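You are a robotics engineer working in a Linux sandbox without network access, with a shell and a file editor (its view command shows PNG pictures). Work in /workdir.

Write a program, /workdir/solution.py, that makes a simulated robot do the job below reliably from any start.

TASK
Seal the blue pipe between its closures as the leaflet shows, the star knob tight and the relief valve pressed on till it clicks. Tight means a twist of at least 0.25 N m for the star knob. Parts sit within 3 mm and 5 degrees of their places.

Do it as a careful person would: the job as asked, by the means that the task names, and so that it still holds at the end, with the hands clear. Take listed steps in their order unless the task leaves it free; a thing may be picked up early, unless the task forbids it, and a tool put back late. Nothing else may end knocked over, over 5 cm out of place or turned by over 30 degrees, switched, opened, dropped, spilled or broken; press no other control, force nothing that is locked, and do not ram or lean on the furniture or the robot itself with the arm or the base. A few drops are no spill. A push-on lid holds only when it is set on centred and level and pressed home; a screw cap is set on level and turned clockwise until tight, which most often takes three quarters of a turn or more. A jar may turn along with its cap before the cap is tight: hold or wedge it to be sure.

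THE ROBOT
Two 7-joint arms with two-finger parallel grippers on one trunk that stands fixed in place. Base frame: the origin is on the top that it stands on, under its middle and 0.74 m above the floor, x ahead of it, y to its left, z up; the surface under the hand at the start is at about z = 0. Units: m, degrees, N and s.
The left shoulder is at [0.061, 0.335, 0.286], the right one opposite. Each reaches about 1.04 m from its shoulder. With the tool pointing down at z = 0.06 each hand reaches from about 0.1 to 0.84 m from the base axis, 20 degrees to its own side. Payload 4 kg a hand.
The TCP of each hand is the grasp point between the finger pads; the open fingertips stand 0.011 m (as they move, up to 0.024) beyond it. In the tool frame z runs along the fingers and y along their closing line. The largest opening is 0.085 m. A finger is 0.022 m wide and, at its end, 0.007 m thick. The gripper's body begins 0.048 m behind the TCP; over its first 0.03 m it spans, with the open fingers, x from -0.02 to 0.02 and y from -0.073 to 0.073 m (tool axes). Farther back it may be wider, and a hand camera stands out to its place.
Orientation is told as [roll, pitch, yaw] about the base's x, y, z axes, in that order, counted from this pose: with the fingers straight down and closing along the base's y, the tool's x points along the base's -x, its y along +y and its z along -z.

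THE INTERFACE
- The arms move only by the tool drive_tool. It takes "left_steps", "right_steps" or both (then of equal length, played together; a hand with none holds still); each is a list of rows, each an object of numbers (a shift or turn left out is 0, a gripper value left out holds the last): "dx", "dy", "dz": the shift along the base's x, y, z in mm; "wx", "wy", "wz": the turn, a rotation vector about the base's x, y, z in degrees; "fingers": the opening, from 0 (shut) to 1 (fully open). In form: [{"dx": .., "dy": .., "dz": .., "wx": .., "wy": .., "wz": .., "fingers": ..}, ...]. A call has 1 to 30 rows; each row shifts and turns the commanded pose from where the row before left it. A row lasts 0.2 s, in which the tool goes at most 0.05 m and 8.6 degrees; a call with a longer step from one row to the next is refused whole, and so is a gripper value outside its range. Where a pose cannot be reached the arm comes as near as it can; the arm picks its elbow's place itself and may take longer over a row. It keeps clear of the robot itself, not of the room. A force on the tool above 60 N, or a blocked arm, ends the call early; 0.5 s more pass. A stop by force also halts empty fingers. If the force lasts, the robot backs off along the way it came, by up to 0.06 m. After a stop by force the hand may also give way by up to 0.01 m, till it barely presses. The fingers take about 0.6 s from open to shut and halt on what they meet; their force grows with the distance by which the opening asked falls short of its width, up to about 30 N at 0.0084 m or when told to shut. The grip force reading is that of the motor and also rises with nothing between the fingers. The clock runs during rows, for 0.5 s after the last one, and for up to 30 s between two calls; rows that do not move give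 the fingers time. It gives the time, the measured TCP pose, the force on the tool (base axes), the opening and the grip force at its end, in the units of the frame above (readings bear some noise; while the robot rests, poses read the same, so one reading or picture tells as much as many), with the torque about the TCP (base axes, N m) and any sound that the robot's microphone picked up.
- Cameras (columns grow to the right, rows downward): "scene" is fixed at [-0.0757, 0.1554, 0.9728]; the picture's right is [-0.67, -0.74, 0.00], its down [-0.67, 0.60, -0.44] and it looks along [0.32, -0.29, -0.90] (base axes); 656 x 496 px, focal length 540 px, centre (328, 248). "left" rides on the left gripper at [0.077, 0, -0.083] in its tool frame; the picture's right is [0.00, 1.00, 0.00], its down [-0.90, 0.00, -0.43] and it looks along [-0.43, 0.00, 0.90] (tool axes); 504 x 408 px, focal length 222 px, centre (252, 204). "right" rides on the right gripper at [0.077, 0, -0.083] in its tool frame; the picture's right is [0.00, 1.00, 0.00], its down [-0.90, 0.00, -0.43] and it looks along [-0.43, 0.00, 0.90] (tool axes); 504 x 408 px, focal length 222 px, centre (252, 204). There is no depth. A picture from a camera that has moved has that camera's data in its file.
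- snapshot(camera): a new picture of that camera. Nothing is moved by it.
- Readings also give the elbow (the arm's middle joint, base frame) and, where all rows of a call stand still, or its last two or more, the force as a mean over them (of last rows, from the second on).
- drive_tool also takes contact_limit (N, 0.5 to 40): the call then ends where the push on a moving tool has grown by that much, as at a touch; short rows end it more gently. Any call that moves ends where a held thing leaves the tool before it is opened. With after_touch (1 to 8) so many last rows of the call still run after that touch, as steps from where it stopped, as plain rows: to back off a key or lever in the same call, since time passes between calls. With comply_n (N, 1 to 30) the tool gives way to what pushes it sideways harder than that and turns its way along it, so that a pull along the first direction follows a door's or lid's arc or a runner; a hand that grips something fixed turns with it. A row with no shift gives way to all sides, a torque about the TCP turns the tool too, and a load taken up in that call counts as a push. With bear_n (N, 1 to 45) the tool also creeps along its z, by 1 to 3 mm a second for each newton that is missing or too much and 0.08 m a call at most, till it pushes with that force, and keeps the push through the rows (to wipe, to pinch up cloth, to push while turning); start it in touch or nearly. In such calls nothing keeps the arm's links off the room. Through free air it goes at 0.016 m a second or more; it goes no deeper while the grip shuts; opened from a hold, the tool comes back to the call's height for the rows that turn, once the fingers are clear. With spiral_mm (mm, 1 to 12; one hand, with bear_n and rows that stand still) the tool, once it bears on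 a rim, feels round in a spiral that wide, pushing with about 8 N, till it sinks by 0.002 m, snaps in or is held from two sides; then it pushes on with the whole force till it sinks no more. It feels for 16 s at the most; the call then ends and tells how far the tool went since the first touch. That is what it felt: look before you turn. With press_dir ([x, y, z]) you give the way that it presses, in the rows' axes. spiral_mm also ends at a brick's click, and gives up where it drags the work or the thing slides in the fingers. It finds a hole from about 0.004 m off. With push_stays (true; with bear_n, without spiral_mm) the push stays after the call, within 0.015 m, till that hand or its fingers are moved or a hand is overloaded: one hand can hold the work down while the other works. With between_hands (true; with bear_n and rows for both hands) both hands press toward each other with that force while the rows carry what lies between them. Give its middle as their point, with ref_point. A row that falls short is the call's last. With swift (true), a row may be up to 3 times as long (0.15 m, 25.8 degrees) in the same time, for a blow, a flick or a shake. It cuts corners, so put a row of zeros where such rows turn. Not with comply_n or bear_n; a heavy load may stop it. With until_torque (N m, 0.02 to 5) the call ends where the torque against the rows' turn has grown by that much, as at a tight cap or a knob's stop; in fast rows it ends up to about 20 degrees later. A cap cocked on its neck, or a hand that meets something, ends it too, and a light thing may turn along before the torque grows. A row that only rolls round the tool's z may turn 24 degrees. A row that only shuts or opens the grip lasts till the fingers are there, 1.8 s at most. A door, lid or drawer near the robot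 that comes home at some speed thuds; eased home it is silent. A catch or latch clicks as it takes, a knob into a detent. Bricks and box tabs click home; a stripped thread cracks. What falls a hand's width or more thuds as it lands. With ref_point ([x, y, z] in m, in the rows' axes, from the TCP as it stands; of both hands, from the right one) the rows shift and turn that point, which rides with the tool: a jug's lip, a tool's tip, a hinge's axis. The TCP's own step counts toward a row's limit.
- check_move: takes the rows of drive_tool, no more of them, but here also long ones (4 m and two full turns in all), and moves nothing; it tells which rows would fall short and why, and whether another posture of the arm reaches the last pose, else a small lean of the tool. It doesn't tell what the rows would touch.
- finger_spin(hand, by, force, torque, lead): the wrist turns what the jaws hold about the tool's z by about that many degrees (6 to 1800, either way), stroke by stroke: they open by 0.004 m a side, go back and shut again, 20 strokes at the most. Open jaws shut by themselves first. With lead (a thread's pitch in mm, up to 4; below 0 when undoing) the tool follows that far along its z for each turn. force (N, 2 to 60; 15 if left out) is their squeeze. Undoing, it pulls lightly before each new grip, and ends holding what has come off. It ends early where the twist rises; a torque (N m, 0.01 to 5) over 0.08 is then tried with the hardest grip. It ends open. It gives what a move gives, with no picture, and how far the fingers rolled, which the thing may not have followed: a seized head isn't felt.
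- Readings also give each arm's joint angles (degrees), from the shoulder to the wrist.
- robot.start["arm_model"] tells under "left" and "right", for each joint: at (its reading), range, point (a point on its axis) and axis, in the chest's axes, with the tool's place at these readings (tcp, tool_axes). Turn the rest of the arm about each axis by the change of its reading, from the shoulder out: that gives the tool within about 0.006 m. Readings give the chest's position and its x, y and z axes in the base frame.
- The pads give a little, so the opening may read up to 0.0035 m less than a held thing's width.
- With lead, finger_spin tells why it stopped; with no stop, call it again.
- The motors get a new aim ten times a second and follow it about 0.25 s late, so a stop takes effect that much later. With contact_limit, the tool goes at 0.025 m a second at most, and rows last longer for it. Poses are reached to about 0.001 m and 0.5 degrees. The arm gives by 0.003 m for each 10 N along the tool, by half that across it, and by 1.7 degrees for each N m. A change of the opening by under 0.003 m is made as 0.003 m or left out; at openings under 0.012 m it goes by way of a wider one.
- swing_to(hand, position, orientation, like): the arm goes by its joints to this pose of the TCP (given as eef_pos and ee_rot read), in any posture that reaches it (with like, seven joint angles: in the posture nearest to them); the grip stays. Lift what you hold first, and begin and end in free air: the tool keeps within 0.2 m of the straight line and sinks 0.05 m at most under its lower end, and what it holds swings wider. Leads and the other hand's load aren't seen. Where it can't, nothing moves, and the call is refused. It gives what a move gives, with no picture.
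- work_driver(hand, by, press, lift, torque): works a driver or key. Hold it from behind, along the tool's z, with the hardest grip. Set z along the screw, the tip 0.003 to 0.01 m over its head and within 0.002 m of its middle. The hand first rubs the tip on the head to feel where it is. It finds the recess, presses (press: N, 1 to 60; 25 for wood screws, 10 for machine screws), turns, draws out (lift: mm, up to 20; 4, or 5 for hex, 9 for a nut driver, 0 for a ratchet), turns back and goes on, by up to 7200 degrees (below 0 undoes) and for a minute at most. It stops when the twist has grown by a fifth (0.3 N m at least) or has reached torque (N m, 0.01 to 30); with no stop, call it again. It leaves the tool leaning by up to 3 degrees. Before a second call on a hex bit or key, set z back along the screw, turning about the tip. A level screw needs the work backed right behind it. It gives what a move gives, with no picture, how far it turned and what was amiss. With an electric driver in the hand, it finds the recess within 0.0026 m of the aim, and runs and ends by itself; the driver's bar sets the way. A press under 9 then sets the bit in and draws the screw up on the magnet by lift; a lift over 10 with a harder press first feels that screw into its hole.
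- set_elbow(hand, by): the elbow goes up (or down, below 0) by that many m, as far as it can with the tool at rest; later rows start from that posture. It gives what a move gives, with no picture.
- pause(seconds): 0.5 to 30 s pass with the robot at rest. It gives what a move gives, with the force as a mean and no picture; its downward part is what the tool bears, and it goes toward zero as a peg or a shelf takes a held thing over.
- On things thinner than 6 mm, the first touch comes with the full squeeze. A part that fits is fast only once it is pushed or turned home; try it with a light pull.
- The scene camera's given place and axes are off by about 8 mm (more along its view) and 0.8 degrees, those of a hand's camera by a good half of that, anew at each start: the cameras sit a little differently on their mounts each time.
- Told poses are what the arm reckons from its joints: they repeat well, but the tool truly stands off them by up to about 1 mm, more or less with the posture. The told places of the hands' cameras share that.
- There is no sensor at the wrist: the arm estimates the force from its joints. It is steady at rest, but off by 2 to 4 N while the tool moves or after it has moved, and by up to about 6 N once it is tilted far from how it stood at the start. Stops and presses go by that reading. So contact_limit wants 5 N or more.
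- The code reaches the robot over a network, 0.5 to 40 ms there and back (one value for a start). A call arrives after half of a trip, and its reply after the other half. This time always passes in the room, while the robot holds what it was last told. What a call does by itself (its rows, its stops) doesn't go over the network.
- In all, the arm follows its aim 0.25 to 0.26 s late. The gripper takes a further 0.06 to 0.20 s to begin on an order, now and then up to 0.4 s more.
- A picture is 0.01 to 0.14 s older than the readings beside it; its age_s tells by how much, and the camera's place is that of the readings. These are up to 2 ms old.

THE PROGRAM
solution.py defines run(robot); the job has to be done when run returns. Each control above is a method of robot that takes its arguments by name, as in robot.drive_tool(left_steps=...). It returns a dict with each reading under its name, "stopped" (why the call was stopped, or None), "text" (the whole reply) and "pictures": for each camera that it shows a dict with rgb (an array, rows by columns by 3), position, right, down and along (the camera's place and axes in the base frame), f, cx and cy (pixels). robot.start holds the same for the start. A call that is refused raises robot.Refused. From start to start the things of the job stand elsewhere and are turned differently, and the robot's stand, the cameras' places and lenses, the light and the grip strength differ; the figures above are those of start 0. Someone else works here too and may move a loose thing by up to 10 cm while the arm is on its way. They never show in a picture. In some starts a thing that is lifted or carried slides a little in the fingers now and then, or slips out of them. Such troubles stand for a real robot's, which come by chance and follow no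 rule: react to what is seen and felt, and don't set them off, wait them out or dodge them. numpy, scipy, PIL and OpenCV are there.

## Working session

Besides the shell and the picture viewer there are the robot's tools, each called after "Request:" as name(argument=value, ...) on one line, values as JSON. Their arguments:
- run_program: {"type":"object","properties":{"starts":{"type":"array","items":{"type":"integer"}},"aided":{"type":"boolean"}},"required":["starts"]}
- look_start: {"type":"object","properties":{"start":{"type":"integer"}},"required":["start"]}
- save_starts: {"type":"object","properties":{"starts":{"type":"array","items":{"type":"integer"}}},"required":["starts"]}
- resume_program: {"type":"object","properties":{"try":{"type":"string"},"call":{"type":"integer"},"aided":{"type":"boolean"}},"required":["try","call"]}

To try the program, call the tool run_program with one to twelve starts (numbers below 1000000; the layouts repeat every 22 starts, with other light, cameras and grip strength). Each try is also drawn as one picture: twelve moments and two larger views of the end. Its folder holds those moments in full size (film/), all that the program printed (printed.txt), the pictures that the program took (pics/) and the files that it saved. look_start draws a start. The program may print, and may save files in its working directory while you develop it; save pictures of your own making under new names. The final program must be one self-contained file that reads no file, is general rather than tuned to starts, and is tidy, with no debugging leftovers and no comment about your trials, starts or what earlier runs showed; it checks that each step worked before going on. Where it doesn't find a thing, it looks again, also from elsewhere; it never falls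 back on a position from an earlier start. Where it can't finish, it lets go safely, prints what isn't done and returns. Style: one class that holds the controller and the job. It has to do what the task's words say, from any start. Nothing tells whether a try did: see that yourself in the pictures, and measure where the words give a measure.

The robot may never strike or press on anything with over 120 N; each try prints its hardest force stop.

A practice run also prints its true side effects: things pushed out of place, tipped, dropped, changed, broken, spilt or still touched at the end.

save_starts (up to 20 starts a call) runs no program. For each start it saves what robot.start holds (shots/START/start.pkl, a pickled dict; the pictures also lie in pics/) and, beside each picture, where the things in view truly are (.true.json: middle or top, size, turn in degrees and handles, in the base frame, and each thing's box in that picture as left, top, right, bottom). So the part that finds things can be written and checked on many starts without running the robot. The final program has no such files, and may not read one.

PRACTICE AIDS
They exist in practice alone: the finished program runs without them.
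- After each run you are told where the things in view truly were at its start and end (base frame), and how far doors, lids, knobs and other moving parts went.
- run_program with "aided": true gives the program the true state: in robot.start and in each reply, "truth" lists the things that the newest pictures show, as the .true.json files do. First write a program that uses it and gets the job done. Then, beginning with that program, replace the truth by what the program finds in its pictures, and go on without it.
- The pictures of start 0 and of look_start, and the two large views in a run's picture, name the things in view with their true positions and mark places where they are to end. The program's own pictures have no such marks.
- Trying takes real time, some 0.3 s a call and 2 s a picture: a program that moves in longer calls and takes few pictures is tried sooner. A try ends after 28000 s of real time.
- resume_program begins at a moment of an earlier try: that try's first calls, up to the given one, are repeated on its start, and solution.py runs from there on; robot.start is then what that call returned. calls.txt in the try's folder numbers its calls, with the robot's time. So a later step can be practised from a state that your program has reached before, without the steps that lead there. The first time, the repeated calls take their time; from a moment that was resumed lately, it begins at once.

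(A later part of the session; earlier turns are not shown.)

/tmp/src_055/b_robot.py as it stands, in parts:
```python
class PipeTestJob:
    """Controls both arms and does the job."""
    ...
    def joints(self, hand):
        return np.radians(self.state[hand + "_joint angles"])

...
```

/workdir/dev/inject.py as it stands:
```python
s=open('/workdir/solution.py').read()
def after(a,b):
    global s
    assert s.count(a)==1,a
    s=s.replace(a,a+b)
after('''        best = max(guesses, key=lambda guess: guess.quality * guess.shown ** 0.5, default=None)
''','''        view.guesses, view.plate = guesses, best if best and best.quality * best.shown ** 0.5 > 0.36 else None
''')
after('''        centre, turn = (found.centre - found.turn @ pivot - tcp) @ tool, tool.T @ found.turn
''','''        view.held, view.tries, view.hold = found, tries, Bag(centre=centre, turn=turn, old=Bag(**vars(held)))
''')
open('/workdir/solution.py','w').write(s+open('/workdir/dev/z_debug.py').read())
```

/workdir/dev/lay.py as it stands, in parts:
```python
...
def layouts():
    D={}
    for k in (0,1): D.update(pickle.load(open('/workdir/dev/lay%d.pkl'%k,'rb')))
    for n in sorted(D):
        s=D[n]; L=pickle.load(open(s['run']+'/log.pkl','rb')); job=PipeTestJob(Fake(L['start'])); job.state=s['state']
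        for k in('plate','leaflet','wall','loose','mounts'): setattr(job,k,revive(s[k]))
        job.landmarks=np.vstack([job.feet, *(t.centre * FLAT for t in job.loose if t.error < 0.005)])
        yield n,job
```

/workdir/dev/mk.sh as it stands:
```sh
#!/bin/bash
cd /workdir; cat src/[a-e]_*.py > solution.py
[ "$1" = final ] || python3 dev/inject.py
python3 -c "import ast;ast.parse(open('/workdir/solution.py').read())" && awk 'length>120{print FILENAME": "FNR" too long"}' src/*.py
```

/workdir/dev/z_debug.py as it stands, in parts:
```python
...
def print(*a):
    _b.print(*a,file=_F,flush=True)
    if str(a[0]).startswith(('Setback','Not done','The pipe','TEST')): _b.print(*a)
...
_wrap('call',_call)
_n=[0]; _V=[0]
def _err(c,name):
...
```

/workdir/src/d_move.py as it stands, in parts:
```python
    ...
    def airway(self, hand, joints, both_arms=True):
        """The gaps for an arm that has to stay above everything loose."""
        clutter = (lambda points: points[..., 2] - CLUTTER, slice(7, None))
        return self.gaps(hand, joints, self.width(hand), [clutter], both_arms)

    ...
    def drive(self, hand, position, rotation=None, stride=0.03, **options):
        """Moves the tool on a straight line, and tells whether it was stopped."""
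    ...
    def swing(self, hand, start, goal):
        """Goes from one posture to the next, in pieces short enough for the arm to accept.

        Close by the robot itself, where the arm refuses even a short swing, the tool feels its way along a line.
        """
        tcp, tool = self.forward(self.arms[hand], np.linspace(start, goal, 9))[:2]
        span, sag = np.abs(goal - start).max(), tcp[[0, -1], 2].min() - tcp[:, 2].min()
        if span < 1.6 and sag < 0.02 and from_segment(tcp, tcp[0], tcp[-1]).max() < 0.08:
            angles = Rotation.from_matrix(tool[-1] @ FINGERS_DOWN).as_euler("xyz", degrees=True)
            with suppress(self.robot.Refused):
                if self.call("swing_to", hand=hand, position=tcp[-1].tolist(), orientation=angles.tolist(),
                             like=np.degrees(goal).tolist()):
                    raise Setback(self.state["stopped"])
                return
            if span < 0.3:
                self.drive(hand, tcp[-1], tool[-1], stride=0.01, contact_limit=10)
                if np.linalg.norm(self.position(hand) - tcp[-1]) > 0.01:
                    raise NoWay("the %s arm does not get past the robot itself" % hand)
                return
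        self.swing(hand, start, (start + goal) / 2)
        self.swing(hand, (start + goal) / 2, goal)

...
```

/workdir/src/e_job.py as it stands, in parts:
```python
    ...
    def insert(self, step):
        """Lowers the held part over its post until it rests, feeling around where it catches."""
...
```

```bash
cd /workdir; grep -v "^         \|joints" runs/060_start117/debug.txt | cut -c1-300 | head -110
```

```text
    653.1 l drive 1x{'fingers': 1.0}  -> [383.    5.  371.6] [0.0, 0.1, 49.0] F [0.1, 1.9, -0.6] w 85.3 0.0 
   LOOK 1 scene 0.3s noplate [(0.24, 0.71)]
   LOOK 2 left 0.3s noplate []
   LOOK 3 right 0.3s plate q0.62 s0.97 u3.2 [ 158.  -197.5] yaw-90.6 e[ 0.   1.5 -0.5]
    656.9 l swing_to dev1 -> [250.  -93.8 291.2] [-0.1, 30.0, 5.2] F [1.6, 1.9, 0.8] w 85.3 0.1 
   LOOK 4 left 0.3s plate q0.76 s0.85 u2.2 [ 157.9 -198.8] yaw-90.7 e[-0.1  0.2 -0.5]
    660.7 r swing_to dev2 -> [ 154.5 -438.9  268. ] [-25.7, -1.2, 176.0] F [-1.6, -1.6, -2.0] w 85.3 0.0 
    664.3 r swing_to dev1 -> [ 164.2 -447.5  282.4] [-0.1, 30.0, -132.9] F [-1.3, -1.5, -1.4] w 85.3 0.1 
   LOOK 5 right 0.3s plate q0.73 s0.92 u2.5 [ 157.7 -198.6] yaw-90.6 e[-0.3  0.4 -0.5]
    667.4 l swing_to dev1 -> [ 189.1 -267.6  290.6] [0.0, 29.9, 38.2] F [0.7, 4.3, 0.5] w 85.3 0.0 
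   LOOK 6 left 0.3s plate q0.86 s0.75 u2.4 [ 157.9 -198.8] yaw-90.7 e[-0.1  0.2 -0.5]
STEP relief valve 667.4
  PLAN relief valve [ 133.5 -413.1   11.2] right cost 4.92 pick 1.96 drop 0.98 tilt 52 slant 38 [-144.6   61.2  -27.6  136.9    4.7   34.2  147.4]
    669.9 l swing_to dev0 -> [383.4   5.4 372.5] [0.0, 0.2, 49.5] F [0.8, 1.7, 1.1] w 85.3 0.1 
    671.2 r drive 1x{'fingers': 0.46}  -> [ 164.2 -447.6  282.5] [-0.1, 29.9, -132.6] F [-1.3, -1.3, -0.8] w 39.7 0.0 
    674.5 r swing_to dev5 -> [ 118.6 -455.7  267.4] [-12.8, 27.0, -149.5] F [0.5, -0.3, -0.2] w 39.7 0.1 
    677.6 r swing_to dev2 -> [  91.1 -453.7  263.5] [-22.2, 47.3, -168.3] F [0.3, -1.1, -0.7] w 39.7 0.1 
REFUSED right [ 113.1 -426.4  260.6] [  -0.    52.  -146.9] like [-164.7   17.7  -49.7  129.6  -14.4   83.4  151.5] now [-122.3   15.3   -4.6  123.   -15.7   90.6  145.9] gaps goal [ 34.3 282.9 457.  346.6 318.1 253.1 164.6 665.2   7.4  11.5 315. ] gaps now [ 31.1 296.5 479.1 355.6 327.5 265.5 237.1
    679.3 r swing_to dev3 -> [ 101.9 -438.7  260.6] [-12.7, 51.5, -158.9] F [-2.2, -1.4, -0.8] w 39.7 0.1 
REFUSED right [ 113.1 -426.4  260.6] [  -0.    52.  -146.9] like [-164.7   17.7  -49.7  129.6  -14.4   83.4  151.5] now [-142.    16.2  -25.2  126.4  -15.3   87.2  149.5] gaps goal [ 34.3 282.9 457.  346.6 318.1 253.1 164.6 665.2   7.4  11.5 315. ] gaps now [ 31.2 289.4 468.1 351.8 323.6 260.1 206.5
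    680.4 r swing_to dev3 -> [ 107.1 -432.1  260.5] [-6.2, 52.2, -152.9] F [0.2, -1.9, -1.1] w 39.7 0.0 
REFUSED right [ 113.1 -426.4  260.6] [  -0.    52.  -146.9] like [-164.7   17.7  -49.7  129.6  -14.4   83.4  151.5] now [-152.3   16.3  -35.7  128.1  -15.1   85.5  151.6] gaps goal [ 34.3 282.9 457.  346.6 318.1 253.1 164.6 665.2   7.4  11.5 315. ] gaps now [ 32.7 286.5 462.8 349.5 321.2 256.9 187.3
    682.7 r drive 1x{'dx': 6.01, 'dy': 5.73, 'dz': 0.06, 'wx': -3.39, 'wy': -1.74, 'wz': 1.06} {'contact_limit': 10} -> [ 113.6 -426.9  260.2] [-0.8, 52.1, -147.3] F [-1.3, -2.4, -1.4] w 39.7 0.0 
   LOOK 7 right 0.1s plate q0.73 s0.58 u4.0 [ 157.5 -199.1] yaw-90.5 e[-0.5 -0.1 -0.5]
Setback: something is in the way of the right hand
    683.7 r drive 1x{'fingers': 0.51}  -> [ 113.5 -426.9  260.2] [-0.8, 52.1, -147.4] F [-1.2, -2.4, -1.5] w 43.5 0.1 
   LOOK 8 scene 0.2s noplate [(0.26, 0.12)]
STEP relief valve 683.7
    685.3 r swing_to dev4 -> [  27.7 -488.9  268. ] [-0.1, 45.1, -147.3] F [1.2, -0.2, 0.5] w 43.5 0.1 
   LOOK 9 right 0.1s plate q0.74 s0.25 u11.1 [ 158.2 -198.7] yaw-90.8 e[ 0.2  0.3 -0.5]
  PLAN relief valve [ 133.9 -413.3   11.2] right cost 4.92 pick 2.18 drop 1.09 tilt 52 slant 38 [-144.    61.2  -27.6  136.7    4.6   34.4  147.5]
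    686.4 r drive 1x{'fingers': 0.46}  -> [  28.1 -488.8  268.1] [-0.1, 45.1, -147.3] F [1.1, -0.1, 0.6] w 39.7 0.1 
REFUSED right [ 113.6 -426.8  260.6] [  -0.    52.  -146.4] like [-163.9   17.8  -49.5  129.4  -14.4   83.4  151.5] now [-125.2   15.5    3.6  115.1  -13.7   93.1  166.6] gaps goal [ 34.3 282.3 456.5 346.7 318.3 253.3 166.3 665.8   8.2  12.4 315.3] gaps now [ 40.8 347.6 507.2 355.2 327.1 264.9 234.2
    688.1 r swing_to dev3 -> [  73.3 -460.5  260. ] [-0.4, 49.9, -147.2] F [-1.3, -1.8, 0.1] w 39.7 0.1 
REFUSED right [ 113.6 -426.8  260.6] [  -0.    52.  -146.4] like [-163.9   17.8  -49.5  129.4  -14.4   83.4  151.5] now [-141.9   16.3  -19.9  122.4  -14.4   88.5  159.9] gaps goal [ 34.3 282.3 456.5 346.7 318.3 253.3 166.3 665.8   8.2  12.4 315.3] gaps now [ 33.3 310.3 494.7 351.9 323.7 260.2 207.5
    689.4 r swing_to dev3 -> [  93.9 -443.7  260. ] [0.1, 51.2, -146.7] F [-0.1, -1.1, -0.3] w 39.7 0.0 
REFUSED right [ 113.6 -426.8  260.6] [  -0.    52.  -146.4] like [-163.9   17.8  -49.5  129.4  -14.4   83.4  151.5] now [-152.    16.3  -33.2  126.1  -14.6   86.1  156.6] gaps goal [ 34.3 282.3 456.5 346.7 318.3 253.3 166.3 665.8   8.2  12.4 315.3] gaps now [ 33.4 295.6 474.9 349.6 321.3 257.  188. 
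    692.1 r drive 3x{'dx': 6.55, 'dy': 5.63, 'dz': 0.19, 'wx': 0.16, 'wy': -0.21, 'wz': 0.14} {'contact_limit': 10} -> [ 113.6 -427.   260.1] [-0.7, 52.1, -146.8] F [-1.1, -2.6, -0.9] w 39.7 0.0 
   LOOK 10 right 0.1s plate q0.72 s0.58 u4.0 [ 157.6 -198.6] yaw-90.4 e[-0.4  0.4 -0.5]
Setback: something is in the way of the right hand
    693.1 r drive 1x{'fingers': 0.51}  -> [ 113.6 -427.3  260.1] [-0.7, 52.1, -146.8] F [-1.1, -2.7, -0.8] w 43.5 0.0 
   LOOK 11 scene 0.1s noplate [(0.3, 0.1)]
STEP relief valve 693.1
    696.8 r swing_to dev12 -> [ 119.2 -457.9  263.2] [-29.1, 26.1, 161.0] F [-0.9, -0.1, -1.7] w 43.5 0.1 
    700.1 r swing_to dev8 -> [ 123.8 -478.3  267.9] [-19.4, 0.9, 134.5] F [-2.1, 0.4, -1.4] w 43.5 0.2 
    703.3 r swing_to dev2 -> [ 144.5 -501.6  285.7] [-0.1, 0.0, 100.3] F [-3.0, 0.5, -2.7] w 43.5 0.1 
   LOOK 12 right 0.1s plate q0.59 s0.47 u7.1 [ 157.5 -198.3] yaw-90.7 e[-0.5  0.7 -0.5]
  PLAN relief valve [ 133.5 -412.1   11.2] right cost 4.83 pick 2.02 drop 1.11 tilt 52 slant 38 [-145.1   61.3  -27.6  137.1    4.9   33.9  147.4]
    704.8 r drive 1x{'fingers': 0.37}  -> [ 144.5 -501.6  285.6] [-0.1, 0.0, 100.3] F [-3.0, 0.4, -2.7] w 31.6 0.0 
    708.0 r swing_to dev8 -> [ 122.6 -469.5  264.9] [-17.9, -3.9, 141.4] F [-0.9, -3.1, 0.0] w 31.6 0.1 
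    711.3 r swing_to dev15 -> [ 113.7 -437.1  265.6] [-29.4, 21.8, 176.9] F [-1.0, -2.7, -0.3] w 31.6 0.0 
REFUSED right [ 113.  -425.2  260.6] [  -0.    52.  -147.4] like [-165.5   17.5  -49.9  129.8  -14.4   83.4  151.7] now [-128.3    2.2  -26.4  125.4  -13.4   86.1  109.2] gaps goal [ 33.8 285.  455.9 346.4 317.9 252.8 163.  667.    9.3  13.2 315.8] gaps now [ 29.  286.  419.7 349.  318.9 256.3 182.7
    713.1 r swing_to dev4 -> [ 111.7 -430.7  260.1] [-22.4, 39.2, -170.5] F [0.5, -1.1, 0.2] w 31.6 0.1 
REFUSED right [ 113.  -425.2  260.6] [  -0.    52.  -147.4] like [-165.5   17.5  -49.9  129.8  -14.4   83.4  151.7] now [-150.5    9.6  -41.2  127.5  -14.1   84.9  131.4] gaps goal [ 33.8 285.  455.9 346.4 317.9 252.8 163.  667.    9.3  13.2 315.8] gaps now [ 26.6 283.6 452.1 349.1 319.7 256.1 178.9
REFUSED right [ 112.  -427.5  259.6] [ -13.8   46.6 -160.9] like [-159.8   13.9  -47.8  128.6  -14.    84.   140.8] now [-150.5    9.6  -41.2  127.5  -14.1   84.9  131.4] gaps goal [ 29.1 284.  458.3 347.8 319.  254.5 170.  669.5  12.7  15.2 312.5] gaps now [ 26.6 283.6 452.1 349.1 319.7 256.1 178.9
    714.7 r drive 2x{'dx': 0.17, 'dy': 1.58, 'dz': -0.23, 'wx': -2.16, 'wy': -4.36, 'wz': 1.86} {'contact_limit': 10} -> [ 112.7 -427.4  259.7] [-13.5, 46.6, -160.6] F [-0.4, -2.5, 0.2] w 31.6 0.0 
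REFUSED right [ 113.  -425.2  260.6] [  -0.    52.  -147.4] like [-165.5   17.5  -49.9  129.8  -14.4   83.4  151.7] now [-139.2   10.   -23.   129.3  -16.2   85.9  148. ] gaps goal [ 33.8 285.  455.9 346.4 317.9 252.8 163.  667.    9.3  13.2 315.5] gaps now [ 28.9 283.4 457.6 350.9 321.8 258.5 193.6
    716.6 r drive 2x{'dx': 0.13, 'dy': 1.09, 'dz': 0.43, 'wx': -2.77, 'wy': -4.34, 'wz': 1.49} {'contact_limit': 10} -> [ 112.  -425.   260.9] [-0.4, 52.0, -147.6] F [0.5, -1.5, -1.9] w 31.6 0.1 
   LOOK 13 right 0.0s plate q0.73 s0.56 u4.1 [ 157.8 -199.1] yaw-90.6 e[-0.2 -0.1 -0.5]
Setback: something is in the way of the right hand
    717.5 r drive 1x{'fingers': 0.42}  -> [ 112.3 -425.2  260.6] [-0.5, 52.0, -147.7] F [-0.4, -1.8, -2.0] w 35.6 0.0 
   LOOK 14 scene 0.1s noplate [(0.26, 0.1)]
STEP relief valve 717.5
    720.7 r swing_to dev4 -> [ 137.  -442.6  261.6] [-19.6, 25.9, -166.4] F [-2.2, 0.8, -0.4] w 35.6 0.2 
    725.1 r swing_to dev1 -> [ 220.8 -437.1  285.5] [-0.2, -0.1, 168.2] F [-2.7, -1.1, -2.3] w 35.6 0.0 
   LOOK 15 right 0.1s plate q0.72 s0.86 u3.0 [ 157.7 -198.5] yaw-90.6 e[-0.3  0.5 -0.5]
  PLAN relief valve [ 133.6 -412.1   11.2] right cost 5.77 pick 2.34 drop 1.16 tilt 52 slant 38 [-102.1   59.6   28.5  138.5  132.8  -55.7   34.8]
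    726.2 r drive 1x{'fingers': 0.37}  -> [ 220.8 -437.1  285.4] [-0.2, -0.1, 168.2] F [-2.7, -1.1, -2.3] w 31.6 0.1 
    731.2 r swing_to dev3 -> [  81.1 -828.5  354. ] [57.4, 3.9, -177.0] F [0.0, 1.6, -1.7] w 31.6 0.3 
    736.0 r swing_to dev2 -> [ 185.1 -566.   280.9] [47.6, 45.3, -125.4] F [-0.6, -2.2, -2.0] w 31.6 0.1 
    738.3 r swing_to dev1 -> [ 112.8 -425.4  260.4] [0.0, 52.0, -146.8] F [1.4, -1.7, -0.5] w 31.6 0.0 
   LOOK 16 right 0.0s plate q0.75 s0.56 u4.1 [ 157.2 -198.5] yaw-90.3 e[-0.8  0.5 -0.5]
    739.7 r drive 4x{'dx': 0.22, 'dy': -0.1, 'dz': -23.71, 'wz': 0.03}  -> [ 114.2 -425.4  165.6] [0.0, 52.2, -146.9] F [-0.9, -0.8, 0.6] w 31.6 0.1 
   LOOK 17 right 0.0s plate q0.75 s0.59 u3.7 [ 158.1 -198.6] yaw-90.7 e[ 0.1  0.4 -0.5]
    741.0 r drive 3x{'dx': -0.11, 'dy': -0.28, 'dz': -26.68, 'wx': -0.04, 'wy': 0.06, 'wz': -0.44}  -> [ 114.  -426.8   85.4] [-0.1, 51.8, -148.0] F [-0.6, -0.9, 1.5] w 31.6 0.1 
   LOOK 18 right 0.0s plate q0.67 s0.58 u4.0 [ 158.2 -198.5] yaw-90.7 e[ 0.2  0.5 -0.5]
    743.9 r drive 2x{'dx': -0.21, 'dy': 0.26, 'dz': -29.92, 'wx': 0.03, 'wy': -0.1, 'wz': 0.54} {'contact_limit': 12} -> [ 113.6 -426.1   26. ] [-0.2, 51.9, -147.0] F [0.5, -1.9, 0.3] w 31.6 0.0 
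   LOOK 19 right 0.0s plate q0.69 s0.40 u6.9 [ 158.3 -198. ] yaw-90.7 e[ 0.3  1.  -0.5]
    744.7 r drive 1x{'dx': -0.12, 'dy': -0.28, 'dz': -0.44, 'wx': -0.05, 'wy': -0.15, 'wz': 0.8}  -> [ 113.4 -426.3   25.2] [0.6, 52.1, -146.0] F [-0.6, -0.6, 1.5] w 31.6 0.1 
    745.6 r drive 1x{'fingers': 0.0}  -> [ 113.4 -426.4   25.1] [0.6, 52.1, -146.0] F [-0.8, -0.6, 1.5] w 21.9 38.3 
    748.5 r drive 12x{'dz': 19.58}  -> [ 113.5 -426.2  260.9] [0.6, 52.1, -145.9] F [-0.7, -1.6, -1.3] w 21.9 37.9 
   LOOK 20 right 0.1s plate q0.73 s0.59 u3.9 [ 158.3 -198.9] yaw-90.6 e[ 0.3  0.1 -0.5] | HELD q[0.5, 0.47, 0.47, 0.47, 0.54, 0.54, 0.56] s0.81 d[ 0.4 -0.1  0.3] r[-0.   0.1  0. ] e[1.3 0.6 0.1] T90 now e[0.9 0.3 0. ] T90
    751.2 r swing_to dev3 -> [ 246.8 -480.9  299.5] [-3.9, 57.5, -165.3] F [-0.5, -0.5, -2.1] w 21.9 38.0 
    754.3 r swing_to dev5 -> [ 304.2 -701.6  278.2] [35.8, 35.2, -157.7] F [0.0, -0.6, -2.0] w 21.9 38.1 
REFUSED right [ 299.7 -778.1  308. ] [ 44.3  24.7 179. ] like [-57.1   4.   -0.  124.5  72.5   8.5 -22.7] now [-56.7   5.   26.4 130.1 102.9 -40.3 -26.3] gaps goal [ 71.9 175.  211.9 355.3 325.5 265.2 212.5 726.3 241.7 121.1 292.5] gaps now [ 44.1 162.4 227.7 356.2 326.4 266.6 222.3 734.4 215.4 107.
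    756.2 r swing_to dev3 -> [ 310.5 -764.8  299. ] [43.3, 29.2, -167.5] F [0.0, -0.8, -2.2] w 21.9 37.4 
    758.1 r swing_to dev8 -> [ 300.1 -777.7  307.9] [44.2, 25.0, 179.0] F [-0.4, -0.8, -3.6] w 21.9 37.7 
    761.4 r swing_to dev8 -> [ 247.8 -642.9  280.9] [33.3, 5.1, 154.7] F [0.6, -1.7, -2.1] w 21.9 37.9 
    764.5 r swing_to dev10 -> [ 143.6 -387.8  338.3] [20.7, -36.6, 154.9] F [-0.3, -0.2, -4.0] w 21.9 38.3 
    766.0 r swing_to dev3 -> [ 171.3 -256.7  279.5] [0.0, -38.1, 179.9] F [-1.2, -0.5, -2.4] w 21.9 37.9 
   LOOK 21 right 0.1s plate q0.77 s0.51 u3.2 [ 157.2 -198.8] yaw-90.9 e[-0.8  0.2 -0.5] | HELD q[0.45, 0.45, 0.44, 0.16, 0.5, 0.49, 0.36] s0.82 d[0.3 0.  0.2] r[ 0.1  0.  -0.1] e[-0.6  0.3 -0.2] now e[-0.7  0.3  0.1]
    766.8 r drive 1x{'dx': -1.06, 'dy': -0.1, 'dz': 0.02, 'wy': -0.1}  -> [ 170.4 -256.3  279.5] [0.1, -38.1, 179.8] F [-1.0, -1.6, -4.2] w 21.9 37.9 
    774.5 r drive 30x{'dx': -0.01, 'dy': -0.02, 'dz': -6.05} {'contact_limit': 8} -> [ 170.4 -257.2   96. ] [0.1, -38.1, 179.8] F [-1.7, 0.0, -0.9] w 21.9 37.5 
      foot 51.6 (rest 33.5)
   LOOK 22 right 0.1s plate q0.60 s0.76 u2.1 [ 156.4 -199. ] yaw-90.7 e[-1.6 -0.  -0.5] | HELD q[0.52, 0.45, 0.44, 0.18, 0.53, 0.53, 0.4] s0.82 d[0.3 0.  0.3] r[ 0.1  0.  -0.1] e[-0.5 -0.2  0.2] now e[-0.6 -0.2  0.6]
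    776.4 r drive 7x{'dx': -0.11, 'dy': 0.02, 'dz': -4.3, 'wx': 0.01, 'wy': -0.01} {'contact_limit': 10} -> [ 169.9 -257.3   78.4] [0.1, -37.9, 179.8] F [-1.9, 0.0, -3.1] w 21.9 37.6 ["stopped in row 7 (right hand): the force on the tool changed by as much as was asked; the commanded pose now lies o
      foot 33.9 (rest 33.5)
    777.5 r drive 1x{'fingers': 0.39}  -> [ 169.9 -257.3   78.3] [0.1, -37.9, 179.8] F [-1.1, 0.2, -3.1] w 33.2 0.0 
   LOOK 23 right 0.0s plate q0.57 s0.68 u2.7 [ 156.2 -199. ] yaw-90.7 e[-1.8  0.  -0.5]
      SEAT relief valve foot 33.7 (rest 33.5, home 28.0) q0.70 s1.00 [ 0.  -0.3] tilt 0  e[-1.5 -0.3 -0.3] T1
    778.5 r drive 2x{'dz': 25.19}  -> [ 169.9 -257.   129.2] [0.1, -37.7, 179.8] F [-1.4, -1.1, -3.0] w 33.2 0.1 
    779.6 r drive 1x{'fingers': 0.0}  -> [ 169.9 -257.   129.1] [0.1, -37.7, 179.8] F [-1.0, -0.4, -3.2] w 0.0 27.1 
    780.3 r drive 1x{'dx': -8.4, 'dy': 0.03, 'dz': -23.42, 'wy': 0.2}  -> [ 161.2 -257.   105.8] [-0.1, -38.3, 180.0] F [-0.9, -0.4, -0.8] w 0.0 27.8 
    781.0 r drive 1x{'dx': 0.48, 'dy': -0.04, 'dz': -2.0}  -> [ 162.2 -257.2  103.4] [-0.2, -38.2, -180.0] F [-0.2, -0.2, -0.8] w 0.0 27.4 
    781.7 r drive 1x{'dx': -0.56, 'dy': 0.12, 'dz': -2.0}  -> [ 161.3 -256.5  101.1] [-0.2, -38.2, -180.0] F [-0.3, -1.3, -0.2] w 0.0 27.6 
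    782.4 r drive 1x{'dx': 0.34, 'dy': -0.58, 'dz': -2.0}  -> [ 162.2 -257.4   99.7] [-0.2, -38.2, 180.0] F [-0.4, -0.6, -0.3] w 0.0 27.8 
    783.1 r drive 1x{'dx': -0.56, 'dy': 0.32, 'dz': -2.0}  -> [ 161.2 -257.1   99.1] [-0.1, -38.3, -180.0] F [-1.0, -0.8, 4.8] w 0.0 27.9 
    783.8 r drive 1x{'dx': 0.48, 'dy': 0.06, 'dz': -2.0}  -> [ 160.8 -257.5   98.6] [-0.1, -38.4, -180.0] F [-0.9, 0.1, 10.0] w 0.0 28.1 
    784.5 r drive 1x{'dx': 0.93, 'dy': 0.46, 'dz': -2.0}  -> [ 162.  -257.    97.9] [0.0, -38.5, 180.0] F [-1.0, 0.0, 15.4] w 0.0 27.7 
    785.2 r drive 1x{'dx': -0.23, 'dy': 0.01, 'dz': -2.0}  -> [ 162.  -256.4   97.3] [0.0, -38.6, 180.0] F [-0.9, -0.5, 17.5] w 0.0 27.5 
```

```bash
cd /workdir; python3 - <<'EOF'
import sys
sys.path.insert(0,'/workdir/dev'); from ed import *
sub('''            if span < 0.3:
                self.drive(hand, tcp[-1]''','''            if span < 0.3:
                self.dead_ends[hand].append(goal)
                self.drive(hand, tcp[-1]''')
s=open('/workdir/dev/z_debug.py').read()
if 'REFUSED' not in s:
    s=s.replace('''_n=[0]; _V=[0]''','''_old_call1=PipeTestJob.call
def _call1(s,control,**k):
    try: return _old_call1(s,control,**k)
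    except s.robot.Refused as e:
        if control=='swing_to':
            h=k['hand']; g=np.radians(k['like'])
            print('REFUSED',h,1000*np.array(k['position']),'span %.2f'%np.abs(g-s.joints(h)).max(),'gap goal %.0f now %.0f'%(1000*s.airway(h,g[None])[0,3:].min(),1000*s.airway(h,s.joints(h)[None])[0,3:].min()))
        raise
PipeTestJob.call=_call1
_n=[0]; _V=[0]''')
    open('/workdir/dev/z_debug.py','w').write(s)
EOF
dev/mk.sh
```

```text
(no output)
```

Request:
run_program(starts=[122,123,124,125,126,127,128,129,130,131,132,135])

```text
start 122: the program ran to its end; ended at 547 s after 222 calls; force stops 0; side effects: none; picture: runs/061_start122/film.png
truly, at the start (base frame, m): bottom closure middle [0.189, 0.069, 0.094], turned 90.0 degrees; pipe seal middle [0.014, 0.101, 0.008], turned -106.0 degrees; filler core middle [0.233, 0.279, 0.065], turned -76.0 degrees; test pipe middle [-0.037, 0.206, 0.06], turned -48.0 degrees; pipe seal middle [0.185, -0.053, 0.008], turned -97.0 degrees; top closure middle [0.042, -0.233, 0.01], turned -78.0 degrees; star knob middle [0.175, -0.165, 0.012], turned 61.0 degrees; relief valve middle [0.318, -0.186, 0.02], turned -118.0 degrees; leaflet middle [0.428, 0.105, 0.133], turned -79.0 degrees; core peg middle [0.233, 0.279, 0.016], turned -76.0 degrees
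truly, at the end (base frame, m): bottom closure middle [0.189, 0.069, 0.094], turned 91.0 degrees; pipe seal middle [0.188, 0.047, 0.028], turned -149.0 degrees; test pipe middle [0.188, 0.047, 0.088], turned -153.0 degrees; top closure middle [0.189, 0.047, 0.162], turned -139.0 degrees; star knob middle [0.189, 0.047, 0.183], turned 34.0 degrees; relief valve middle [0.188, 0.127, 0.048], turned -133.0 degrees; leaflet middle [0.428, 0.105, 0.133], turned -79.0 degrees; core peg middle [0.232, 0.278, 0.016], turned -76.0 degrees
The pipe is sealed, the star knob is tight and the relief valve is on.

start 123: the program ran to its end; ended at 572 s after 223 calls; force stops 0; side effects: none; picture: runs/061_start123/film.png
truly, at the start (base frame, m): bottom closure middle [0.222, 0.289, 0.094], turned -115.0 degrees; pipe seal middle [0.197, 0.451, 0.008], turned -101.0 degrees; filler core middle [0.253, 0.541, 0.065], turned -103.0 degrees; test pipe middle [0.059, 0.543, 0.06], turned -96.0 degrees; pipe seal middle [0.143, 0.155, 0.008], turned -104.0 degrees; top closure middle [0.101, 0.026, 0.01], turned -78.0 degrees; star knob middle [0.229, 0.161, 0.012], turned -97.0 degrees; relief valve middle [0.353, 0.087, 0.011], turned -16.0 degrees; leaflet middle [0.477, 0.379, 0.133], turned -72.0 degrees; reagent bottle middle [0.59, -0.14, 0.078], turned -105.0 degrees; core peg middle [0.253, 0.541, 0.016], turned -103.0 degrees
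truly, at the end (base frame, m): bottom closure middle [0.222, 0.289, 0.094], turned -115.0 degrees; pipe seal middle [0.232, 0.31, 0.028], turned -85.0 degrees; filler core middle [0.231, 0.309, 0.077], turned -89.0 degrees; test pipe middle [0.231, 0.309, 0.088], turned 174.0 degrees; pipe seal middle [0.232, 0.31, 0.148], turned -165.0 degrees; top closure middle [0.231, 0.31, 0.162], turned -168.0 degrees; star knob middle [0.231, 0.309, 0.183], turned -116.0 degrees; relief valve middle [0.198, 0.237, 0.048], turned -44.0 degrees; core peg middle [0.253, 0.541, 0.016], turned -103.0 degrees; leaflet middle [0.477, 0.379, 0.133], turned -72.0 degrees; reagent bottle middle [0.59, -0.14, 0.078], turned -105.0 degrees
The pipe is sealed, the star knob is tight and the relief valve is on.

start 124: the program ran to its end; ended at 595 s after 246 calls; force stops 0; side effects: none; picture: runs/061_start124/film.png
truly, at the start (base frame, m): 
truly, at the end (base frame, m): bottom closure middle [0.194, -0.003, 0.094], turned 81.0 degrees; pipe seal middle [0.191, -0.024, 0.028], turned -144.0 degrees; test pipe middle [0.191, -0.024, 0.088], turned -92.0 degrees; top closure middle [0.191, -0.025, 0.162], turned 24.0 degrees; star knob middle [0.191, -0.025, 0.183], turned -115.0 degrees; relief valve middle [0.203, 0.054, 0.048], turned 164.0 degrees; leaflet middle [0.429, 0.055, 0.133], turned -87.0 degrees; core peg middle [0.228, 0.152, 0.016], turned -108.0 degrees
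Setback: something is in the way of the left hand
The pipe is sealed, the star knob is tight and the relief valve is on.

start 125: the program ran to its end; ended at 647 s after 275 calls; force stops 0; side effects: none; picture: runs/061_start125/film.png
truly, at the start (base frame, m): 
truly, at the end (base frame, m): bottom closure middle [0.237, 0.347, 0.094], turned -7.0 degrees; test pipe middle [0.217, 0.349, 0.088], turned -95.0 degrees; top closure middle [0.216, 0.349, 0.162], turned -159.0 degrees; star knob middle [0.216, 0.349, 0.183], turned -118.0 degrees; relief valve middle [0.295, 0.34, 0.048], turned -142.0 degrees
Setback: the seal is not where it was
The pipe is sealed, the star knob is tight and the relief valve is on.

start 126: the program ran to its end; ended at 610 s after 248 calls; force stops 0; side effects: none; picture: runs/061_start126/film.png
truly, at the start (base frame, m): bottom closure middle [0.219, -0.054, 0.094], turned 31.0 degrees; pipe seal middle [0.234, -0.247, 0.008], turned -4.0 degrees; filler core middle [0.019, -0.209, 0.065], turned 123.0 degrees; test pipe middle [0.19, -0.341, 0.06], turned -103.0 degrees; pipe seal middle [0.149, 0.159, 0.008], turned 65.0 degrees; top closure middle [0.308, 0.205, 0.01], turned 60.0 degrees; star knob middle [0.076, 0.149, 0.012], turned 107.0 degrees; relief valve middle [0.205, 0.227, 0.011], turned -4.0 degrees
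truly, at the end (base frame, m): bottom closure middle [0.218, -0.053, 0.094], turned 30.0 degrees; pipe seal middle [0.199, -0.065, 0.028], turned 16.0 degrees; test pipe middle [0.199, -0.065, 0.088], turned -118.0 degrees; pipe seal middle [0.199, -0.064, 0.148], turned 48.0 degrees; top closure middle [0.199, -0.064, 0.162], turned 59.0 degrees; star knob middle [0.199, -0.064, 0.183], turned 32.0 degrees; relief valve middle [0.268, -0.023, 0.048], turned 31.0 degrees
Setback: the seal is not where it was
The pipe is sealed, the star knob is tight and the relief valve is on.

start 127: the program ran to its end; ended at 749 s after 330 calls; force stops 0; side effects: none; picture: runs/061_start127/film.png
truly, at the start (base frame, m): bottom closure middle [0.181, 0.196, 0.094], turned 144.0 degrees; pipe seal middle [-0.037, 0.335, 0.008], turned -122.0 degrees; filler core middle [0.192, 0.355, 0.065], turned -72.0 degrees; pipe seal middle [0.149, -0.047, 0.008], turned -91.0 degrees; top closure middle [-0.013, -0.114, 0.01], turned -83.0 degrees; star knob middle [0.09, 0.056, 0.012], turned -80.0 degrees; relief valve middle [0.255, -0.121, 0.011], turned 146.0 degrees; leaflet middle [0.461, 0.255, 0.133], turned -99.0 degrees; reagent bottle middle [0.54, -0.29, 0.078], turned -105.0 degrees; core peg middle [0.192, 0.355, 0.016], turned -72.0 degrees
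truly, at the end (base frame, m): bottom closure middle [0.181, 0.196, 0.094], turned 144.0 degrees; pipe seal middle [0.199, 0.183, 0.028], turned -42.0 degrees; test pipe middle [0.199, 0.184, 0.088], turned -91.0 degrees; top closure middle [0.199, 0.183, 0.162], turned -9.0 degrees; star knob middle [0.199, 0.183, 0.183], turned 97.0 degrees; relief valve middle [0.135, 0.231, 0.048], turned -109.0 degrees; leaflet middle [0.461, 0.255, 0.133], turned -99.0 degrees; core peg middle [0.192, 0.355, 0.016], turned -72.0 degrees
Setback: there is no free way for the left arm
Setback: the relief valve is not where it was
The pipe is sealed, the star knob is tight and the relief valve is on.

start 128: the program ran to its end; ended at 644 s after 276 calls; force stops 0; side effects: none; picture: runs/061_start128/film.png
truly, at the start (base frame, m): bottom closure middle [0.352, -0.376, 0.094], turned -26.0 degrees; pipe seal middle [0.198, -0.431, 0.008], turned 130.0 degrees; filler core middle [0.176, -0.254, 0.065], turned -19.0 degrees; test pipe middle [0.161, -0.109, 0.06], turned -67.0 degrees; pipe seal middle [0.4, -0.543, 0.008], turned -36.0 degrees; top closure middle [0.338, -0.583, 0.01], turned 124.0 degrees; star knob middle [0.487, -0.485, 0.012], turned -166.0 degrees; relief valve middle [0.548, -0.587, 0.02], turned -37.0 degrees; leaflet middle [0.559, -0.1, 0.133], turned -31.0 degrees; core peg middle [0.176, -0.254, 0.016], turned -19.0 degrees
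truly, at the end (base frame, m): bottom closure middle [0.349, -0.374, 0.094], turned -27.0 degrees; pipe seal middle [0.329, -0.365, 0.028], turned 119.0 degrees; filler core middle [0.329, -0.364, 0.077], turned 74.0 degrees; test pipe middle [0.329, -0.365, 0.088], turned -161.0 degrees; pipe seal middle [0.33, -0.365, 0.148], turned -3.0 degrees; top closure middle [0.33, -0.365, 0.162], turned 154.0 degrees; star knob middle [0.329, -0.364, 0.183], turned -171.0 degrees; relief valve middle [0.401, -0.4, 0.048], turned 99.0 degrees
Setback: the filler core slipped out of the hand
The pipe is sealed, the star knob is tight and the relief valve is on.

start 129: the program ran to its end; ended at 627 s after 264 calls; force stops 0; side effects: none; picture: runs/061_start129/film.png
truly, at the start (base frame, m): 
truly, at the end (base frame, m): bottom closure middle [0.256, 0.311, 0.094], turned 127.0 degrees; pipe seal middle [0.269, 0.293, 0.028], turned -92.0 degrees; test pipe middle [0.268, 0.294, 0.088], turned -123.0 degrees; pipe seal middle [0.269, 0.294, 0.148], turned -117.0 degrees; top closure middle [0.269, 0.294, 0.162], turned -99.0 degrees; star knob middle [0.269, 0.294, 0.183], turned -121.0 degrees; relief valve middle [0.221, 0.357, 0.048], turned 73.0 degrees; core peg middle [0.26, 0.528, 0.016], turned -118.0 degrees
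Setback: the seal is not to be seen
The pipe is sealed, the star knob is tight and the relief valve is on.

start 130: the program ran to its end; ended at 911 s after 393 calls; force stops 0; side effects: none; picture: runs/061_start130/film.png
truly, at the start (base frame, m): bottom closure middle [0.149, -0.198, 0.094], turned 19.0 degrees; pipe seal middle [0.208, -0.058, 0.008], turned -16.0 degrees; filler core middle [0.284, 0.053, 0.065], turned -91.0 degrees; test pipe middle [0.134, 0.154, 0.06], turned -61.0 degrees; pipe seal middle [0.02, -0.208, 0.008], turned -100.0 degrees; top closure middle [0.08, -0.438, 0.01], turned -120.0 degrees; star knob middle [0.148, -0.328, 0.012], turned -89.0 degrees; relief valve middle [0.247, -0.474, 0.011], turned -46.0 degrees; leaflet middle [0.456, -0.067, 0.133], turned -98.0 degrees; reagent bottle middle [0.54, -0.59, 0.078], turned -105.0 degrees; core peg middle [0.284, 0.053, 0.016], turned -91.0 degrees; retain box middle [0.54, -0.77, 0.038], turned -93.0 degrees
truly, at the end (base frame, m): bottom closure middle [0.149, -0.198, 0.094], turned 19.0 degrees; pipe seal middle [0.128, -0.205, 0.028], turned 16.0 degrees; test pipe middle [0.128, -0.205, 0.088], turned 72.0 degrees; top closure middle [0.128, -0.206, 0.162], turned -55.0 degrees; star knob middle [0.128, -0.206, 0.183], turned -121.0 degrees; relief valve middle [0.204, -0.18, 0.048], turned 59.0 degrees
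Setback: the seal slipped out of the hand
Setback: the top closure slipped out of the hand
Setback: the top closure is not where it was
Setback: the relief valve slipped out of the hand
The pipe is sealed, the star knob is tight and the relief valve is on.

start 131: the program ran to its end; ended at 878 s after 402 calls; force stops 0; side effects: none; picture: runs/061_start131/film.png
truly, at the start (base frame, m): 
truly, at the end (base frame, m): bottom closure middle [0.18, 0.055, 0.094], turned -103.0 degrees; pipe seal middle [0.185, 0.076, 0.028], turned 24.0 degrees; test pipe middle [0.186, 0.076, 0.088], turned -71.0 degrees; top closure middle [0.185, 0.076, 0.162], turned 26.0 degrees; star knob middle [0.184, 0.077, 0.183], turned -175.0 degrees; relief valve middle [0.167, -0.001, 0.048], turned -152.0 degrees; reagent bottle middle [0.54, -0.39, 0.078], turned -105.0 degrees; retain box middle [0.54, -0.57, 0.038], turned -93.0 degrees
Setback: the seal slipped out of the hand
Setback: the filler core slipped out of the hand
Setback: the star knob slipped out of the hand
Setback: the relief valve slipped out of the hand
Setback: the relief valve slipped out of the hand
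The pipe is sealed, the star knob is tight and the relief valve is on.

start 132: the program ran to its end; ended at 825 s after 343 calls; force stops 0; side effects: none; picture: runs/061_start132/film.png
truly, at the start (base frame, m): 
truly, at the end (base frame, m): bottom closure middle [0.274, 0.007, 0.094], turned 49.0 degrees; pipe seal middle [0.259, -0.009, 0.148], turned 116.0 degrees; test pipe middle [0.26, -0.009, 0.088], turned -171.0 degrees; pipe seal middle [0.26, -0.009, 0.028], turned 143.0 degrees; top closure middle [0.259, -0.01, 0.162], turned -108.0 degrees; star knob middle [0.26, -0.01, 0.183], turned 128.0 degrees; relief valve middle [0.312, 0.051, 0.048], turned 46.0 degrees; core peg middle [0.282, 0.16, 0.016], turned -122.0 degrees
Setback: the seal is not where it was
Setback: the seal slipped out of the hand
Setback: the seal slipped out of the hand
Setback: the seal slipped out of the hand
Setback: the seal slipped out of the hand
The pipe is sealed, the star knob is tight and the relief valve is on.

start 135: the program ran to its end; ended at 612 s after 237 calls; force stops 0; side effects: none; picture: runs/061_start135/film.png
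truly, at the start (base frame, m): bottom closure middle [0.27, -0.331, 0.094], turned 102.0 degrees; pipe seal middle [0.142, -0.236, 0.008], turned -107.0 degrees; filler core middle [0.175, -0.117, 0.065], turned -59.0 degrees; test pipe middle [0.059, -0.143, 0.06], turned -29.0 degrees; pipe seal middle [0.36, -0.502, 0.008], turned -64.0 degrees; top closure middle [0.417, -0.557, 0.01], turned -21.0 degrees; star knob middle [0.426, -0.392, 0.012], turned -25.0 degrees; relief valve middle [0.439, -0.47, 0.011], turned 23.0 degrees; leaflet middle [0.431, -0.103, 0.133], turned -35.0 degrees
truly, at the end (base frame, m): bottom closure middle [0.27, -0.331, 0.094], turned 102.0 degrees; pipe seal middle [0.274, -0.352, 0.028], turned -57.0 degrees; test pipe middle [0.274, -0.352, 0.088], turned 32.0 degrees; pipe seal middle [0.275, -0.352, 0.148], turned -167.0 degrees; top closure middle [0.275, -0.352, 0.162], turned -81.0 degrees; star knob middle [0.275, -0.353, 0.183], turned -51.0 degrees; relief valve middle [0.259, -0.275, 0.048], turned 106.0 degrees; core peg middle [0.175, -0.117, 0.016], turned -59.0 degrees; leaflet middle [0.431, -0.103, 0.133], turned -35.0 degrees
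Setback: the seal slipped out of the hand
The pipe is sealed, the star knob is tight and the relief valve is on.
```

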